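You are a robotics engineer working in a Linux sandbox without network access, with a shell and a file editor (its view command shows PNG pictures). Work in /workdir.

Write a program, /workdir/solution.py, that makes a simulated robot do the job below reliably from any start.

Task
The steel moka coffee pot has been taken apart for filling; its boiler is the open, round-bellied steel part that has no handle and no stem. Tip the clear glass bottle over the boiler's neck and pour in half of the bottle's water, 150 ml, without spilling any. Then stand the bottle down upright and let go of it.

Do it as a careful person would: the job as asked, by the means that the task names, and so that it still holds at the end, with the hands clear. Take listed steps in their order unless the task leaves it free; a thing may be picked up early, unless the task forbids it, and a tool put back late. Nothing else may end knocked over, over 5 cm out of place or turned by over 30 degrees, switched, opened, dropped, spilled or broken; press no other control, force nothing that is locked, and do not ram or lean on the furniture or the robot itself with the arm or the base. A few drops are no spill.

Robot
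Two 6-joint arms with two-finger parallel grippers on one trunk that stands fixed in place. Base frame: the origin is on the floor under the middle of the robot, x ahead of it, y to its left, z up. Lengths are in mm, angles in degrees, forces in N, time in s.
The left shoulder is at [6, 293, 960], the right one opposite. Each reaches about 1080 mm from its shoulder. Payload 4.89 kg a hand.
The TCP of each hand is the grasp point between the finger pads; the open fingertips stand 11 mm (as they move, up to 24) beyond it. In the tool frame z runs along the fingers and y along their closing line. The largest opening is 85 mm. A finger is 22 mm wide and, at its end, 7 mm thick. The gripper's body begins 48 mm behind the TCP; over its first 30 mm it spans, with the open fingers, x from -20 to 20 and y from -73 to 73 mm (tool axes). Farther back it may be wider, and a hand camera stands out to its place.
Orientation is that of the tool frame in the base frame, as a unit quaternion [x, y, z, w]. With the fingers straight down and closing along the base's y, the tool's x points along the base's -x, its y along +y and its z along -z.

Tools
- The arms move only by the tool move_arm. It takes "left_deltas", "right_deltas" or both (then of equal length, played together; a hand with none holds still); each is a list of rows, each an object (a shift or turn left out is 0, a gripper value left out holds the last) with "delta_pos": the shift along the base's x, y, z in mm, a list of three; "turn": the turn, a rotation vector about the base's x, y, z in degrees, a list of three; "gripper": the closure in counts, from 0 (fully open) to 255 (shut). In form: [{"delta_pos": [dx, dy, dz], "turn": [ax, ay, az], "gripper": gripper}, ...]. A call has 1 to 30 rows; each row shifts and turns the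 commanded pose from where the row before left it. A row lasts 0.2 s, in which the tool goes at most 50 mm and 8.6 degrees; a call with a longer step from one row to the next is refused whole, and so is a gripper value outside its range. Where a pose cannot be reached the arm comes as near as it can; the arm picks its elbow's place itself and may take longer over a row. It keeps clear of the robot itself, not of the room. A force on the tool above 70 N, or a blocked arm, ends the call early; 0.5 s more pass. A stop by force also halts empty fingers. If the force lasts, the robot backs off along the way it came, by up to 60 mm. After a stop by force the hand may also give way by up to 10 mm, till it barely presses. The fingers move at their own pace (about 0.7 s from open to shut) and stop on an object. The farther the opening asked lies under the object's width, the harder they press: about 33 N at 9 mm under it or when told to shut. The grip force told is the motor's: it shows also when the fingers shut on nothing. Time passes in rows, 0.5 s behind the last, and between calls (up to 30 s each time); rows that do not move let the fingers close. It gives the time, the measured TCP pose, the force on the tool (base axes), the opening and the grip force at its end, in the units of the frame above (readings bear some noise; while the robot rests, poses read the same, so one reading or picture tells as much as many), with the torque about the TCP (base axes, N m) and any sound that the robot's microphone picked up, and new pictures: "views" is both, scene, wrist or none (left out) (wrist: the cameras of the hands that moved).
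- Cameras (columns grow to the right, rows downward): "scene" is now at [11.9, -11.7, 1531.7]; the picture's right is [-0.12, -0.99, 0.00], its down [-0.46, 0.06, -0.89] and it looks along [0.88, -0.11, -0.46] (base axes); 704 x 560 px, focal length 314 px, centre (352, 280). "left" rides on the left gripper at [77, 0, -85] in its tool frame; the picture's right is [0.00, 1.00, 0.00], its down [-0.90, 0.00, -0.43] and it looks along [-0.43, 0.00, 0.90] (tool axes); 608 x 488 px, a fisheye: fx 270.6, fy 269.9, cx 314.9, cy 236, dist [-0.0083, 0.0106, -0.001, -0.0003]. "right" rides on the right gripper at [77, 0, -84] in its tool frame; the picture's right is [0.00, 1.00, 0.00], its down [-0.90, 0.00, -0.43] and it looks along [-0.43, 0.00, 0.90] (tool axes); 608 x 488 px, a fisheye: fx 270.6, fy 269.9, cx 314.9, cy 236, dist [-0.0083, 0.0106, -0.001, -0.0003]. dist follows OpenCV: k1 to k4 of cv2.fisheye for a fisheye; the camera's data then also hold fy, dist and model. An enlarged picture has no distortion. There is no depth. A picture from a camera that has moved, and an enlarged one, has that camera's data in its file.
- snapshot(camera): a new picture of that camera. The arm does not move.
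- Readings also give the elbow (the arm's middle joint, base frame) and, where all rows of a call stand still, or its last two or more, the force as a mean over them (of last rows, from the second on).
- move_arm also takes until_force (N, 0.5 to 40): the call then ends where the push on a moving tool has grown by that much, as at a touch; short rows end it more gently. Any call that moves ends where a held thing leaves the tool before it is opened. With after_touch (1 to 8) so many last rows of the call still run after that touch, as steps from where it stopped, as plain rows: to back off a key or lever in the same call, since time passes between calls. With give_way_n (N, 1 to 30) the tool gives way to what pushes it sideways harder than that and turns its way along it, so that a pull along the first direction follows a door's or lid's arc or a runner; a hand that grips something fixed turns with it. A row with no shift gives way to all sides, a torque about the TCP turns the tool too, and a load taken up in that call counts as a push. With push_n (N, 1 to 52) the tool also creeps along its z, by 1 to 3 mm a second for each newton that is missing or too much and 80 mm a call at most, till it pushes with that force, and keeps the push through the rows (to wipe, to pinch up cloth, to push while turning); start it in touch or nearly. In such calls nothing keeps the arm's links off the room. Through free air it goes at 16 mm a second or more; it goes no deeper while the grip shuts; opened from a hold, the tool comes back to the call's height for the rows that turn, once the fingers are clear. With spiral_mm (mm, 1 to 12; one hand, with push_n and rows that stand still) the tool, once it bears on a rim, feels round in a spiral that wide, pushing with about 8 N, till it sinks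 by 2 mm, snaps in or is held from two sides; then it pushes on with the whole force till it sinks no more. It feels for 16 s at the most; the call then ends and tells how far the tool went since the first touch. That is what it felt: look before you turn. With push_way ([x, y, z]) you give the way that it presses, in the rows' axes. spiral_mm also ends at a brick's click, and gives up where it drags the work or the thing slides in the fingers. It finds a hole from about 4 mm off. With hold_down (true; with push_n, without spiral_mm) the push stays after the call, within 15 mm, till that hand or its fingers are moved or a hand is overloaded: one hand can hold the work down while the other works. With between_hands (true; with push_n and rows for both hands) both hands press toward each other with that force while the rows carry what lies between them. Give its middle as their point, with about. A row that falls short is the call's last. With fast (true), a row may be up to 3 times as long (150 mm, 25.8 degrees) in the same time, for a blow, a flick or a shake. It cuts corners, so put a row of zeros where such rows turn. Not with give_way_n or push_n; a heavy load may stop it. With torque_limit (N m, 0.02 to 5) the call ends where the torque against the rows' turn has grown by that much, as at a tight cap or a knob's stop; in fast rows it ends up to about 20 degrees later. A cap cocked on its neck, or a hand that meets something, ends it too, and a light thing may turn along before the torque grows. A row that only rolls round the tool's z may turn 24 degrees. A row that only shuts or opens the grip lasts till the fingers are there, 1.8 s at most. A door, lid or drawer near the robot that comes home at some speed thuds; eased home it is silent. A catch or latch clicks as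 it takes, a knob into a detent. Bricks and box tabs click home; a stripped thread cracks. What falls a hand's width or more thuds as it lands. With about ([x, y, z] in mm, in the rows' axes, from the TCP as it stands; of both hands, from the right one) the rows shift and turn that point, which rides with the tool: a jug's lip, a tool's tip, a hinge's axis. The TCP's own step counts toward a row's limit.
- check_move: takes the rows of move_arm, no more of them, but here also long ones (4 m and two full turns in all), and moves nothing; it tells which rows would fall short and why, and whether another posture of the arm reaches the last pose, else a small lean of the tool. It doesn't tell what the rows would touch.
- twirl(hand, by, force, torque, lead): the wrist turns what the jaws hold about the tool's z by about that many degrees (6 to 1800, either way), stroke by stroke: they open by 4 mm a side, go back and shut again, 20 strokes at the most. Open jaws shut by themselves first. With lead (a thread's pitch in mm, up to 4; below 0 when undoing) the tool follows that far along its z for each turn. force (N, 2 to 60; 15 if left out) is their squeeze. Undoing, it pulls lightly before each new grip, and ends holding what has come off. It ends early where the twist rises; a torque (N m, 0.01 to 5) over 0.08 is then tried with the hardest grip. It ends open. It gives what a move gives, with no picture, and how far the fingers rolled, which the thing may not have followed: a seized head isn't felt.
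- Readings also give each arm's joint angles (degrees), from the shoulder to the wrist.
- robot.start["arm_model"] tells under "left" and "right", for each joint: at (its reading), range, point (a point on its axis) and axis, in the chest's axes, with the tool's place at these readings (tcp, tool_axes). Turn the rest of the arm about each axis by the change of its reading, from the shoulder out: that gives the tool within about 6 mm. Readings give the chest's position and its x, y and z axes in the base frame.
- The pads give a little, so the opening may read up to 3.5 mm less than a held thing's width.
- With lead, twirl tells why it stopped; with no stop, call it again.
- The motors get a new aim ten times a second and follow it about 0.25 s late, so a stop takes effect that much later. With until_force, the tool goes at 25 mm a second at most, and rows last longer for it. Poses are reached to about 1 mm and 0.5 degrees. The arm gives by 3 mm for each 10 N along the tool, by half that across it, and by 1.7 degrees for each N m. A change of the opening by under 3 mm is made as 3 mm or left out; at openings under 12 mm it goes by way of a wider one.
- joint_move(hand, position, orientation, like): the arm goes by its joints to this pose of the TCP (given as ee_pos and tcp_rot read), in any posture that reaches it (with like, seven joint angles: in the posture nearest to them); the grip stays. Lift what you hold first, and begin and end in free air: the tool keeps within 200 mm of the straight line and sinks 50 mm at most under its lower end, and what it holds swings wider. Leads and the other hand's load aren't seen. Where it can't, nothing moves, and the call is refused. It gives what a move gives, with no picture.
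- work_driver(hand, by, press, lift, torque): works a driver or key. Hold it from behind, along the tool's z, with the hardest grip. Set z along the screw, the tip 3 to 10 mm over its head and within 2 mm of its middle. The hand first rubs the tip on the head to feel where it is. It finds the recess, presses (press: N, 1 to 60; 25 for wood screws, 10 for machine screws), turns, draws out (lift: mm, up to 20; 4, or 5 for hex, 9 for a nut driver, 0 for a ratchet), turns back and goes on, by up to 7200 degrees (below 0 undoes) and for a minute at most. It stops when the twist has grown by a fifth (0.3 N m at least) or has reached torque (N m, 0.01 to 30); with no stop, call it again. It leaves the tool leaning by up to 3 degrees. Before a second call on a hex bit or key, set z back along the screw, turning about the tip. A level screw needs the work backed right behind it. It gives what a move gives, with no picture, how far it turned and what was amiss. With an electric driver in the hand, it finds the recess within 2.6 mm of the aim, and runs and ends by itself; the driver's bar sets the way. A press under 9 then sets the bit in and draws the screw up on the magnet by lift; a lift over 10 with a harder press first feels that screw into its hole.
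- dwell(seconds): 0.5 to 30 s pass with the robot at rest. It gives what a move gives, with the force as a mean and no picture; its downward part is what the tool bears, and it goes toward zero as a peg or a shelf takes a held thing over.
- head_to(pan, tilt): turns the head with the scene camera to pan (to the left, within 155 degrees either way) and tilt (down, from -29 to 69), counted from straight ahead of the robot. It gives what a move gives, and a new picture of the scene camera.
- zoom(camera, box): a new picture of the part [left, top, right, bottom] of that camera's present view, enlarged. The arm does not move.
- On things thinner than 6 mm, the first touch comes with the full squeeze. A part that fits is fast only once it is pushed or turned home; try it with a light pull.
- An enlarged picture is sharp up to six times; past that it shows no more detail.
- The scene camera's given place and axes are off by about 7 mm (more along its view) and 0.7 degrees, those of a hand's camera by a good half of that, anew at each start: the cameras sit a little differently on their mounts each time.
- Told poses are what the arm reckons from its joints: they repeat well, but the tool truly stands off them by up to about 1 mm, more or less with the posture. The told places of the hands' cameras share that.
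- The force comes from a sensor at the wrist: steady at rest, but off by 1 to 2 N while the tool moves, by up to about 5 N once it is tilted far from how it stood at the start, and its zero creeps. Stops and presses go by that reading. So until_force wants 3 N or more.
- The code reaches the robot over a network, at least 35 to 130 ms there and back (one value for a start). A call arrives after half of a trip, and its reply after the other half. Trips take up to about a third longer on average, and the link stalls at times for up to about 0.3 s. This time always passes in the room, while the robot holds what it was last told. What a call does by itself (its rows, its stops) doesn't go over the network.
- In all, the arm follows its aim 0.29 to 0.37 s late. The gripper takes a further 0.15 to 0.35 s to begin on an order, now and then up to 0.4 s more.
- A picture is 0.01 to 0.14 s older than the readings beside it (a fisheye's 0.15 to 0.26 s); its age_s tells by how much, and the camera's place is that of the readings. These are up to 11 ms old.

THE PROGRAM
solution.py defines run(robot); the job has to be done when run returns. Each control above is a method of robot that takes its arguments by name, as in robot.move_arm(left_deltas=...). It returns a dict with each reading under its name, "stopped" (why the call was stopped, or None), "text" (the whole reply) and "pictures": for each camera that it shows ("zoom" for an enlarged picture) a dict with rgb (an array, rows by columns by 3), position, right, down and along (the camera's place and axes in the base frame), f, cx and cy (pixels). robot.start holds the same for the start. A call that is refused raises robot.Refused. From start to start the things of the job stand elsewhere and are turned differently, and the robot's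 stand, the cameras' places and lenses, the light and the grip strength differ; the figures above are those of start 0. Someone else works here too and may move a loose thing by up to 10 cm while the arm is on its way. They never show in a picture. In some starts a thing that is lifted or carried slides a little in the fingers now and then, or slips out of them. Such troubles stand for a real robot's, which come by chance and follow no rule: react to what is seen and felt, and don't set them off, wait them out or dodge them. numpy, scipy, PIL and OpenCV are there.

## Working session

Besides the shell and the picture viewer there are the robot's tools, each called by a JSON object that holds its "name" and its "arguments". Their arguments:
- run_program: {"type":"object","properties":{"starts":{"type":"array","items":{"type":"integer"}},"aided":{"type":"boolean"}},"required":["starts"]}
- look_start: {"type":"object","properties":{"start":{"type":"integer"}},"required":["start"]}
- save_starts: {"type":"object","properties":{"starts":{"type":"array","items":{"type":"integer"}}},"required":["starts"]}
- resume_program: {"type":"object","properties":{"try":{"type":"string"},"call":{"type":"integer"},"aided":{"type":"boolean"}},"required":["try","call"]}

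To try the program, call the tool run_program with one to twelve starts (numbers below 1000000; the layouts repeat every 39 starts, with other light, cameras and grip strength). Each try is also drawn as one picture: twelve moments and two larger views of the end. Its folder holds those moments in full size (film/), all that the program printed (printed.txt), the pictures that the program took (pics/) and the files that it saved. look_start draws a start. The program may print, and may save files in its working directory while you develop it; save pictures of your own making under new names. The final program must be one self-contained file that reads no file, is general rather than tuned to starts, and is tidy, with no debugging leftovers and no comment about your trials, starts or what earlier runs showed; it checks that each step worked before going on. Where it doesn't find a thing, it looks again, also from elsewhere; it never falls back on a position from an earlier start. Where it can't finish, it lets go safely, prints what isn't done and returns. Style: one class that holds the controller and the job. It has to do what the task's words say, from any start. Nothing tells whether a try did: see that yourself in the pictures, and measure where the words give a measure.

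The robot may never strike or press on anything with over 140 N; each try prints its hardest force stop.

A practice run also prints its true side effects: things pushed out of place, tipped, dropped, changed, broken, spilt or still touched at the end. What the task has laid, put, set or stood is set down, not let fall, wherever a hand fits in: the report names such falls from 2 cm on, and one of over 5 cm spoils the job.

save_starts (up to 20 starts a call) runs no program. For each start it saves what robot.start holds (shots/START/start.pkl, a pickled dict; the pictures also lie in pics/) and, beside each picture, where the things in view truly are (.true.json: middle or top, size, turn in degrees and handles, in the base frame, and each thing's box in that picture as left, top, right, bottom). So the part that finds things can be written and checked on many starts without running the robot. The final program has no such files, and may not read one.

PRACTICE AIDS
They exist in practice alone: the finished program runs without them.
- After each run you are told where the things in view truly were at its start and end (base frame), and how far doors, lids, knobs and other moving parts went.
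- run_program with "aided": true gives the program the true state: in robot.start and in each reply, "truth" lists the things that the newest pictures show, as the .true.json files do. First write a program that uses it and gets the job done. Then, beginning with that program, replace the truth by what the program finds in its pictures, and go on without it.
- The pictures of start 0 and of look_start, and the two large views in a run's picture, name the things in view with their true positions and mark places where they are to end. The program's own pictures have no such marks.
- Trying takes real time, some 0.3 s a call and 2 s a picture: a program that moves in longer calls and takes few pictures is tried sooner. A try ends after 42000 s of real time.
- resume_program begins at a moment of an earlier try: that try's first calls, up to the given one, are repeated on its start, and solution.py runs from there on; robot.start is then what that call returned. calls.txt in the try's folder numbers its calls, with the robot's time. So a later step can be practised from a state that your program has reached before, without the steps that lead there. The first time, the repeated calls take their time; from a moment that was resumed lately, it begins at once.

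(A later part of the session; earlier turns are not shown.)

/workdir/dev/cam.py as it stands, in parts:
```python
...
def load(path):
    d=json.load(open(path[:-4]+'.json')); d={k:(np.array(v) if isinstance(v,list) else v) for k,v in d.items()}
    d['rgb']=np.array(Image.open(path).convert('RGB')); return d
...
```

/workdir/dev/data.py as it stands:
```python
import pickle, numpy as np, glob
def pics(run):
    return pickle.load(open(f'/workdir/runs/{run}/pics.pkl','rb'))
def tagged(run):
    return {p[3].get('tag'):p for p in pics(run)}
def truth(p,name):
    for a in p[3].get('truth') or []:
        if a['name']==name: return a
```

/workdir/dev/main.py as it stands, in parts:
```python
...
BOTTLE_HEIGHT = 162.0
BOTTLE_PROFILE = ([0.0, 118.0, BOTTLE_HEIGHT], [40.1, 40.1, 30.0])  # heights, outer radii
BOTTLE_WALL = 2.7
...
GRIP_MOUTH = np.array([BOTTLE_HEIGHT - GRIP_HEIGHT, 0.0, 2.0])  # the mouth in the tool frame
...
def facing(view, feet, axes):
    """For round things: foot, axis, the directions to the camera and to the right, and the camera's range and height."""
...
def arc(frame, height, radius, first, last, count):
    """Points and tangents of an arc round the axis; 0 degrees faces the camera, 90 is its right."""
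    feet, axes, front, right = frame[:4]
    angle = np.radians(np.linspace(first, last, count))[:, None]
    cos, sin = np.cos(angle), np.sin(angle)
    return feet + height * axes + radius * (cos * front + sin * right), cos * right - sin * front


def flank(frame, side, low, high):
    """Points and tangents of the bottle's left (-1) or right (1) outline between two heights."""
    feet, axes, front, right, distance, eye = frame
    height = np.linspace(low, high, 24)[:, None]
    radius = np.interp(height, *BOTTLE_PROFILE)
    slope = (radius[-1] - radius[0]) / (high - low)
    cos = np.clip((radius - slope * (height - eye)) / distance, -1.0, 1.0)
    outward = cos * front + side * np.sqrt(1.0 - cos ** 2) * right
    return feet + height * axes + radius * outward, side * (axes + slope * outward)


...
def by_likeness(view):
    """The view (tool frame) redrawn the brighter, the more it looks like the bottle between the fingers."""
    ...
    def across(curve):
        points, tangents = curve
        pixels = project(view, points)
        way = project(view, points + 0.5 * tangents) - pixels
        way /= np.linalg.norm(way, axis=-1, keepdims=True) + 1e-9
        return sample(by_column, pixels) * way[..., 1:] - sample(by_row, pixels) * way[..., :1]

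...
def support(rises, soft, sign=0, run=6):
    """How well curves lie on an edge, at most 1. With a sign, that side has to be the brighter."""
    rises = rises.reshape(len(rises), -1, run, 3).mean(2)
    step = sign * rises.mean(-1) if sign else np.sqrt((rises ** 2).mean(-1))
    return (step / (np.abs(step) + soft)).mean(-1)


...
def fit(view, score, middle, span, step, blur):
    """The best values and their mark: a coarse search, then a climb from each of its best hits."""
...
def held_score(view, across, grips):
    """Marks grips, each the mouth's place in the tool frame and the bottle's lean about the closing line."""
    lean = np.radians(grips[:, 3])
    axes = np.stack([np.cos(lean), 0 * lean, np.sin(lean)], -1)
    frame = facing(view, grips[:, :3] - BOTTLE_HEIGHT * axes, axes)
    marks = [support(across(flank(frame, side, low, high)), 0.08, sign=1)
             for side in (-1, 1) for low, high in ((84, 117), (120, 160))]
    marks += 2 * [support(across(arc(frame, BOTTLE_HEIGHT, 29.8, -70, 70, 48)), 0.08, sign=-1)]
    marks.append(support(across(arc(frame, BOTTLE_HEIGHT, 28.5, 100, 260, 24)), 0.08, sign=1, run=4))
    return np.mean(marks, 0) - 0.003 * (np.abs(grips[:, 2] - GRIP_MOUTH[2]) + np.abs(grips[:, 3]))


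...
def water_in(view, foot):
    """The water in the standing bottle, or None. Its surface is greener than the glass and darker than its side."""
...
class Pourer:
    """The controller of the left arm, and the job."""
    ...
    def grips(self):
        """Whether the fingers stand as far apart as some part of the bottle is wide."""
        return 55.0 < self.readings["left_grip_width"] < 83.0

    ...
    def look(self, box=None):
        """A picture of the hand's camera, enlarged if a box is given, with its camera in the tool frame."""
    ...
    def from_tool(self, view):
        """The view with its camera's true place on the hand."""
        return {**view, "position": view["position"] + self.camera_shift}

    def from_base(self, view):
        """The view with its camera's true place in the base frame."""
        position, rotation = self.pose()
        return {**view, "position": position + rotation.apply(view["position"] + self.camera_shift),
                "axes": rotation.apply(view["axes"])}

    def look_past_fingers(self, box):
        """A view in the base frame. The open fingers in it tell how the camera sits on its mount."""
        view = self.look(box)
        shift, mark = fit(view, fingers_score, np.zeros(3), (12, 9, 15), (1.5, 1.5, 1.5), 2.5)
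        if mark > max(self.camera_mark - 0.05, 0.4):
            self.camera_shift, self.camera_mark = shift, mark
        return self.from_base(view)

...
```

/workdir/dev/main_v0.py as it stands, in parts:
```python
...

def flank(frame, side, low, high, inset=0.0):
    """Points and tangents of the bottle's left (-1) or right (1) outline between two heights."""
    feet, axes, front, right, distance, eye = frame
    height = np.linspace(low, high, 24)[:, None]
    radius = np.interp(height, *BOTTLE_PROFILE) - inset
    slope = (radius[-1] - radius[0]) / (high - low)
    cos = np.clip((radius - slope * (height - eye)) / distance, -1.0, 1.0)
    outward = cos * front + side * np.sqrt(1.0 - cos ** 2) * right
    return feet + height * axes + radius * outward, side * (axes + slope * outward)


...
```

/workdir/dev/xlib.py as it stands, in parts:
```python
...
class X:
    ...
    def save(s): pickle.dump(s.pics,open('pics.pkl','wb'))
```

```bash
cd /workdir/runs; for d in 011_start1 011_start8 012_start47; do echo == $d; head -28 $d/log.txt | grep -v "fingers\|^>" | cut -c1-110; done; grep -n "held" 011_start11/log.txt | head -8; cd ../dev; python - <<'EOF'
from data import *
from PIL import Image
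import cv2
a=[pics('011_start11')[5],pics('011_start11')[6],pics('008_start16')[6],pics('012_start47')[13]]
a=[cv2.resize(x[2]['rgb'],(480,480)) for x in a]
Image.fromarray(np.concatenate(a,1)).save('/tmp/v/a.png')
EOF
```

```text
== 011_start1
    1 joint_move n0 t4.6 p[ 519.9  129.7 1150. ] w85.2 f[ 3.  -3.7  0.2] 
    2 move_arm n2 t5.8 p[ 539.7   80.3 1149.5] w85.2 f[ 2.5 -0.9  0.2] 
      fit standing #0 [829.  -99.  899.2] 0.72 err [-1.   1.   3.2] water 305
      fit boiler #0 [968.8  91.8 890.4] 0.59 err [11.8 -1.2 -5.6]
    4 move_arm n7 t9.9 p[ 642.8   17.5 1043.4] w85.2 f[ 4.9 -2.9 -0.2] 
      fit standing #1 [829.9 -99.3 898.4] 0.63 err [-0.1  0.7  2.4] water 304
    6 move_arm n4 t12.6 p[ 702.9  -19.9 1006.2] w85.2 f[ 4.9 -2.5  0.9] 
      fit standing #2 [830.5 -99.9 897.2] 0.63 err [0.5 0.1 1.2] water 304
    8 move_arm n4 t15.4 p[766.7 -60.  969.6] w85.2 f[ 4.5 -2.9  0.5] 
      fit standing #3 [ 830.5 -100.2  896.4] 0.63 err [ 0.5 -0.2  0.4] water 303
    10 move_arm n1 t17.6 p[777.8 -67.8 970.3] w85.2 f[ 4.1 -2.1  0.3] 
    11 move_arm n6 t19.6 p[828.6 -99.2 968.9] w85.2 f[ 4.8 -2.9  0.7] 
      fit held #4 [89.2 -0.1  1.  -0.6] 0.47 true [89.1 -0.   1.6]
    13 move_arm n1 t22.7 p[828.5 -99.1 969.1] w77.1 f[ 4.9 -2.5  0.6] 
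    14 move_arm n6 t24.7 p[ 830.4  -99.7 1008.5] w77.1 f[ 4.5 -2.9 -5.2] 
      fit held #5 [89.  -0.6  1.  -0.6] 0.53 true [89.5 -0.3  2.9]
    16 move_arm n7 t27.8 p[ 857.9   -8.1 1003.3] w77.1 f[ 4.6 -3.3 -4.2] 
== 011_start8
    1 joint_move n0 t4.6 p[ 520.5  129.8 1149.8] w85.2 f[ 0.3 -0.8 -2.8] 
    2 move_arm n2 t5.7 p[ 539.6   80.1 1150.2] w85.2 f[ 0.1  0.1 -2.7] 
      fit standing #0 [ 781.6 -151.8  900. ] 0.71 err [ 1.6 -1.8  4. ] water 303
      fit boiler #0 [971.8 130.8 887.4] 0.62 err [18.8 -1.2 -8.6]
    4 move_arm n7 t10.1 p[ 604.3  -21.3 1043.3] w85.2 f[ 1.2 -0.7 -3.7] 
      fit standing #1 [ 780.4 -151.5  898.4] 0.65 err [ 0.4 -1.5  2.4] water 303
    6 move_arm n4 t12.8 p[ 660.1  -62.6 1005.8] w85.2 f[ 1.  -1.2 -3.9] 
      fit standing #2 [ 780.7 -150.3  896.8] 0.63 err [ 0.7 -0.3  0.8] water 302
    8 move_arm n4 t15.5 p[ 720.2 -105.9  970.2] w85.2 f[ 0.8 -0.9 -3.5] 
      fit standing #3 [ 781.  -150.3  895.6] 0.59 err [ 1.  -0.3 -0.4] water 300
    10 move_arm n1 t17.8 p[ 731.6 -112.8  968.7] w85.2 f[ 0.5 -0.7 -3.6] 
    11 move_arm n7 t19.9 p[ 778.4 -149.   968. ] w85.2 f[ 0.8 -0.8 -4.1] 
      fit held #4 [88.  -1.3  1.8  0.6] 0.46 true [90.  -0.2  1.9]
    13 move_arm n1 t22.9 p[ 778.6 -149.1  968.3] w76.0 f[ 0.7 -0.3 -3.8] 
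    14 move_arm n6 t24.9 p[ 780.2 -149.4 1009.5] w76.0 f[ 0.9 -0.7 -8.7] 
      fit held #5 [88.3 -0.7  1.8 -0.3] 0.41 true [89.5  0.8  1.6]
    16 move_arm n14 t29.4 p[ 864.5   27.5 1001.4] w76.0 f[ 0.8 -0.8 -8.5] 
== 012_start47
    1 joint_move n0 t4.5 p[ 520.   129.7 1150. ] w85.1 f[0.3 1.5 0.8] 
    2 move_arm n2 t5.8 p[ 540.1   80.4 1149.8] w85.1 f[-0.1  1.3  1.1] 
      fit standing #0 [ 780.4 -148.2  896.4] 0.73 err [0.4 1.8 0.4] water 303
      fit boiler #0 [959.2 134.4 890.4] 0.65 err [ 6.2  2.4 -5.6]
    4 move_arm n7 t9.9 p[ 602.2  -18.  1039.3] w85.1 f[0.3 1.8 0.5] 
      fit standing #1 [ 778.9 -150.3  896.4] 0.68 err [-1.1 -0.3  0.4] water 302
    6 move_arm n4 t12.4 p[ 659.1  -61.7 1004.4] w85.1 f[-0.4  1.9  0.6] 
      fit standing #2 [ 780.1 -149.7  895.2] 0.67 err [ 0.1  0.3 -0.8] water 303
    8 move_arm n4 t15.0 p[ 719.3 -104.6  968.3] w85.1 f[-0.5  1.4  0.1] 
      fit standing #3 [ 780.4 -149.7  895.2] 0.67 err [ 0.4  0.3 -0.8] water 302
    10 move_arm n1 t17.0 p[ 730.7 -114.   968.5] w85.1 f[-0.2  1.9  0.6] 
    11 move_arm n6 t18.9 p[ 778.4 -148.2  967.9] w85.1 f[-0.6  1.6  0.6] 
      fit held #4 [88.7 -0.4  0.6 -1.2] 0.47 true [90.1  0.5  2.4]
    13 move_arm n1 t21.5 p[ 778.6 -148.1  968.2] w76.0 f[0.  2.1 0.5] 
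    14 move_arm n6 t23.4 p[ 779.4 -149.7 1008. ] w76.0 f[ 0.   0.9 -4.3] 
      fit held #5 [88.9 -0.3  1.8 -0.3] 0.46 true [90.   0.9  2.7]
    16 move_arm n13 t27.5 p[ 852.5   31.4 1004.7] w76.0 f[-0.9  1.5 -4.4] 
22:      fit held #4 [90.2  0.3  8.8  0.3] 0.42 true [89.9  0.2  1.2]
26:      fit held #5 [91.1  0.7 13.2  0.9] 0.38 true [89.6 -0.1  1.2]
28:      fit held #6 [91.3  0.7 13.4  0.9] 0.37 true [89.6 -0.1  1.2]
31:      fit held #7 [89.3 -0.5  1.8 -0.3] 0.44 true [90.4  0.5  1.5]
61:      fit held #13 [90.5  0.2  6.2  0.6] 0.46 true [90.9 -1.8  2.2]
65:      fit held #14 [90.4 -0.3  2.   0. ] 0.50 true [91.1 -0.2  2.9]
68:      fit held #15 [89.7  0.1  2.2  0.6] 0.52 true [91.  -0.1  1.9]
72:      fit held #17 [90.2 -0.9  2.  -0.3] 0.55 true [90.9 -0.4  2.6]
```

```bash
cd /workdir/dev; cat > heldset.py <<'EOF'
import re,glob,pickle,sys,numpy as np
from main import *
class Fake:
    start={}
    def zoom(s,**k): return {'pictures':{'zoom':s.pic}}
    def snapshot(s,**k): return {'pictures':{'left':s.pic}}
def arr(s): return np.array(s.split(),float)
def items(runs,kinds):
  for run in runs:
    for d in sorted(glob.glob(f'/workdir/runs/{run}_start*')):
        Pc=pickle.load(open(d+'/pics.pkl','rb')); f=Fake(); P=Pourer(f); ctx=''
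        for l in open(d+'/log.txt'):
            if l[0]=='>': ctx=l[2:].strip()
            m=re.match(r'\s+fit (\w+) #(\d+) \[(.*?)\] (\S+) ?(?:(err|true) \[(.*?)\])?(?: ?water (\d+))?',l)
            if not m: continue
            kind,i,v,mark,_,e,w=m.groups(); i=int(i); v=arr(v); mark=float(mark)
            if kind=='fingers' and mark>max(P.camera_mark-.05,.4): P.camera_shift,P.camera_mark=v,mark
            if kind in kinds:
                f.pic=Pc[i][2]; P.readings=Pc[i][3]; raw=P.look(1)
                yield dict(name=d.split('/')[-1]+'#%d'%i,kind=kind,ctx=ctx,view=P.from_tool(raw) if kind=='held' else P.from_base(raw),v=v,mark=mark,e=arr(e) if e else None,water=w,width=P.readings['left_grip_width'])
if __name__=='__main__':
    import cv2; from PIL import Image
    T=[]
    for it in items(sys.argv[1:],['held']):
        v,e=it['v'],it['e']
        if e is None: continue
        dz=v[2]-81*np.sin(np.radians(v[3]))-e[2]
        if abs(dz)>4.5:
            print(it['name'],it['ctx'],v,it['mark'],e,round(dz,1),it['width'])
            T.append(np.vstack([cv2.resize(it['view']['rgb'],(380,380)),cv2.resize(np.clip(255+by_likeness(it['view'])['image']*400,0,255).astype('uint8'),(380,380))]))
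    Image.fromarray(np.hstack(T[:5])).save('/tmp/v/a.png')
EOF
python heldset.py 008 011 012
```

```text
008_start19#4 close_in [89.2  0.6  8.4  0. ] 0.45 [88.   1.2  1.2] 7.2 85.3
008_start19#5 pour [90.  -1.   8.4  0. ] 0.4 [88.9  0.4  2. ] 6.4 79.2
011_start11#4 close_in [90.2  0.3  8.8  0.3] 0.42 [89.9  0.2  1.2] 7.2 85.1
011_start11#5 pour [91.1  0.7 13.2  0.9] 0.38 [89.6 -0.1  1.2] 10.7 79.5
011_start11#6 put_down [91.3  0.7 13.4  0.9] 0.37 [89.6 -0.1  1.2] 10.9 79.5
011_start9#12 put_down [68.8  0.3  0.6 -6. ] 0.45 [69.3 -0.4  2.4] 6.7 76.2
012_start48#12 put_down [89.7 -1.1 11.   0. ] 0.4 [89.1  0.1  3. ] 8.0 76.7
012_start49#12 put_down [84.5 -0.1  6.6 -1.8] 0.42 [83.1  1.6  2.7] 6.4 76.2
012_start51#12 put_down [78.  -0.6  2.8 -3.9] 0.5 [77.5  1.1  1.5] 6.8 76.0
```

View /tmp/v/a.png

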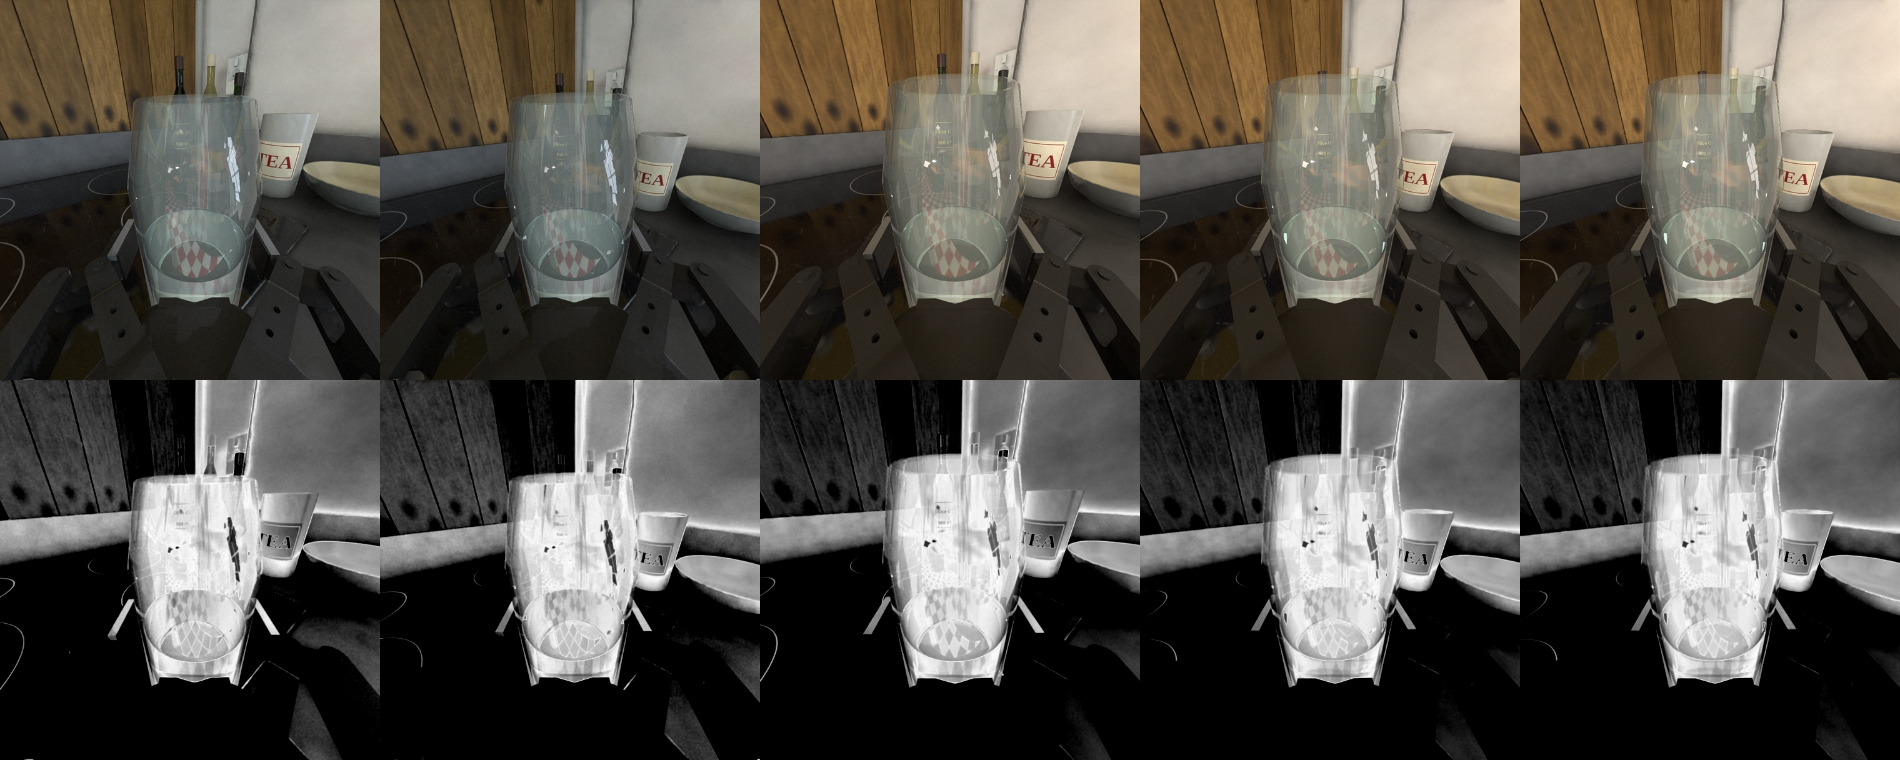

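```bash
cd /workdir/dev; cat > heldtest.py <<'EOF'
import sys; import main as M
from heldset import *
np.set_printoptions(precision=2,suppress=True,linewidth=200)
def flank2(frame, side, low, high, inset):
    feet, axes, front, right, distance, eye = frame
    height = np.linspace(low, high, 24)[:, None]
    radius = np.interp(height, *BOTTLE_PROFILE)-inset
    slope = (radius[-1] - radius[0]) / (high - low)
    cos = np.clip((radius - slope * (height - eye)) / distance, -1.0, 1.0)
    outward = cos * front + side * np.sqrt(1.0 - cos ** 2) * right
    return feet + height * axes + radius * outward, side * (axes + slope * outward)
def mk(WI,PZ,PL):
  def score(view, across, grips):
    lean = np.radians(grips[:, 3]); axes = np.stack([np.cos(lean), 0 * lean, np.sin(lean)], -1)
    frame = facing(view, grips[:, :3] - BOTTLE_HEIGHT * axes, axes)
    m=sum(w*support(across(flank2(frame, side, low, high,ins)), 0.08, sign=1) for side in (-1, 1) for low, high in ((84, 117), (120, 160)) for ins,w in((0,1),(2.7,WI)) if w)/(1+WI)
    m=m+2*support(across(arc(frame, BOTTLE_HEIGHT, 29.8, -70, 70, 48)), 0.08, sign=-1)+support(across(arc(frame, BOTTLE_HEIGHT, 28.5, 100, 260, 24)), 0.08, sign=1, run=4)
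    return m/7-PZ*np.abs(grips[:,2]-grips[:,0]*np.tan(lean)-2)-PL*np.abs(grips[:,3])
  return score
V=eval(sys.argv[1]); R={v:[] for v in V}; N={v:[] for v in V}
for n,it in enumerate(items(['008','011','012'],['held','standing'])):
    if it['kind']=='held' and it['e'] is not None and (it['mark']<.48 or n%4==0 or it['e'][0]<80):
        view=by_likeness(it['view'])
        for v in V:
            x,s=fit(view,mk(*v),np.array([70.,0,2,0]),(27,.8,16,9),(1.5,.8,2,3),2.); e=it['e']
            R[v].append((x[0]-e[0],x[2]-81*np.sin(np.radians(x[3]))-e[2],s,x[3],e[0]))
for v in V:
    r=np.array(R[v]); print(v,len(r),'dx sd %.2f max %.1f | dz mean %.2f sd %.2f'%(r[:,0].std(),np.abs(r[:,0]).max(),r[:,1].mean(),r[:,1].std()),np.sort(r[:,1])[[0,1,-3,-2,-1]],'marks',np.sort(r[:,2])[[0,1,2,len(r)//2]],'lean',np.sort(r[:,3])[[0,1,-1]])
EOF
(python heldtest.py "[(0,.008,.002),(1,.003,.002)]" > /tmp/o1.txt 2>&1 &); python heldtest.py "[(1,.008,.002),(.5,.008,.002)]"; sleep 20; cat /tmp/o1.txt
```

```text
(1, 0.008, 0.002) 132 dx sd 0.78 max 2.2 | dz mean 0.36 sd 0.98 [-1.78 -1.77  3.43  3.44  3.72] marks [0.32 0.32 0.33 0.4 ] lean [-4.8 -4.5  4.2]
(0.5, 0.008, 0.002) 132 dx sd 0.79 max 2.2 | dz mean 0.27 sd 0.82 [-1.77 -1.38  2.74  3.15  3.43] marks [0.33 0.33 0.34 0.43] lean [-4.8 -4.5  3.9]
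(0, 0.008, 0.002) 132 dx sd 0.88 max 2.2 | dz mean 0.47 sd 1.62 [-1.4  -1.23  6.95  7.35  7.35] marks [0.36 0.37 0.37 0.48] lean [-6.  -4.5  3.9]
(1, 0.003, 0.002) 132 dx sd 0.85 max 2.5 | dz mean 0.49 sd 1.17 [-2.2  -2.2   3.83  3.92  5.23] marks [0.32 0.33 0.34 0.41] lean [-5.1 -4.8  3.9]
```

```bash
cd /workdir/dev; python - <<'EOF'
s=open('main.py').read()
def rep(a,b):
    global s
    assert s.count(a)==1,(a,s.count(a))
    s=s.replace(a,b)
rep('''def flank(frame, side, low, high):''','''def flank(frame, side, low, high, inset=0.0):''')
rep('''    radius = np.interp(height, *BOTTLE_PROFILE)
''','''    radius = np.interp(height, *BOTTLE_PROFILE) - inset
''')
rep('''    marks = [support(across(flank(frame, side, low, high)), 0.08, sign=1)
             for side in (-1, 1) for low, high in ((84, 117), (120, 160))]
    marks += 2 * [support(across(arc(frame, BOTTLE_HEIGHT, 29.8, -70, 70, 48)), 0.08, sign=-1)]
    marks.append(support(across(arc(frame, BOTTLE_HEIGHT, 28.5, 100, 260, 24)), 0.08, sign=1, run=4))
    return np.mean(marks, 0) - 0.003 * (np.abs(grips[:, 2] - GRIP_MOUTH[2]) + np.abs(grips[:, 3]))
''','''    walls = sum(weight * support(across(flank(frame, side, low, high, inset)), 0.08, sign=1)
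                for side in (-1, 1) for low, high in ((84, 117), (120, 160))
                for weight, inset in ((2, 0.0), (1, BOTTLE_WALL))) / 3
    mouth = (2 * support(across(arc(frame, BOTTLE_HEIGHT, 29.8, -70, 70, 48)), 0.08, sign=-1)
             + support(across(arc(frame, BOTTLE_HEIGHT, 28.5, 100, 260, 24)), 0.08, sign=1, run=4))
    off_pads = grips[:, 2] - grips[:, 0] * np.tan(lean) - GRIP_MOUTH[2]
    return (walls + mouth) / 7 - 0.008 * np.abs(off_pads) - 0.002 * np.abs(grips[:, 3])
''')
open('main.py','w').write(s)
EOF
cat > t20.py <<'EOF'
from heldset import *
np.set_printoptions(precision=2,suppress=True,linewidth=200)
neg=[]
for n,it in enumerate(items(['008','012'],['standing'])):
    if it['name'] in('008_start25#13','012_start47#13'):
        tr=it['v']-it['e']
        for sp,st,bl in(((6,6,4),(1,1,1),1.8),((120,120,4),(3,3,4),1.8),((120,120,4),(3,3,4),2.6),((120,120,4),(2,2,4),1.8)):
            x,s=fit(it['view'],standing_score,tr+[-4,3,-2],sp,st,bl); print(it['name'],sp,st,bl,x-tr,round(s,2),water_in(it['view'],x))
f=Fake(); 
for d in sorted(glob.glob('/workdir/runs/012_start*')):
    Pc=pickle.load(open(d+'/pics.pkl','rb')); P=Pourer(f)
    for i in(0,1,2,3):
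        f.pic=Pc[i][2]; P.readings=Pc[i][3]; P.look_past_fingers(1)
        x,s=fit(by_likeness(P.from_tool(P.look(1))),held_score,np.array([70.,0,2,0]),(27,.8,16,9),(1.5,.8,2,3),2.); neg.append(s)
print(np.sort(neg)[-8:])
EOF
python t20.py
```

```text
008_start25#13 (6, 6, 4) (1, 1, 1) 1.8 [ 0.1  0.  -0.4] 0.63 158.19602904486933
008_start25#13 (120, 120, 4) (3, 3, 4) 1.8 [ 0.2  0.  -0.4] 0.63 157.09744550983552
008_start25#13 (120, 120, 4) (3, 3, 4) 2.6 [ 0.2  0.  -0.4] 0.63 157.09744550983552
008_start25#13 (120, 120, 4) (2, 2, 4) 1.8 [ 0.2 -0.  -0.4] 0.63 157.09744550983552
012_start47#13 (6, 6, 4) (1, 1, 1) 1.8 [ 0.1  0.8 -0.6] 0.65 149.40736076459882
012_start47#13 (120, 120, 4) (3, 3, 4) 1.8 [-0.1  0.9 -0.4] 0.64 149.40736076459882
012_start47#13 (120, 120, 4) (3, 3, 4) 2.6 [-0.1  0.9 -0.4] 0.64 149.40736076459882
012_start47#13 (120, 120, 4) (2, 2, 4) 1.8 [-0.   0.8 -0.4] 0.64 148.30877722956498
[0.18 0.19 0.19 0.19 0.2  0.2  0.2  0.2 ]
```

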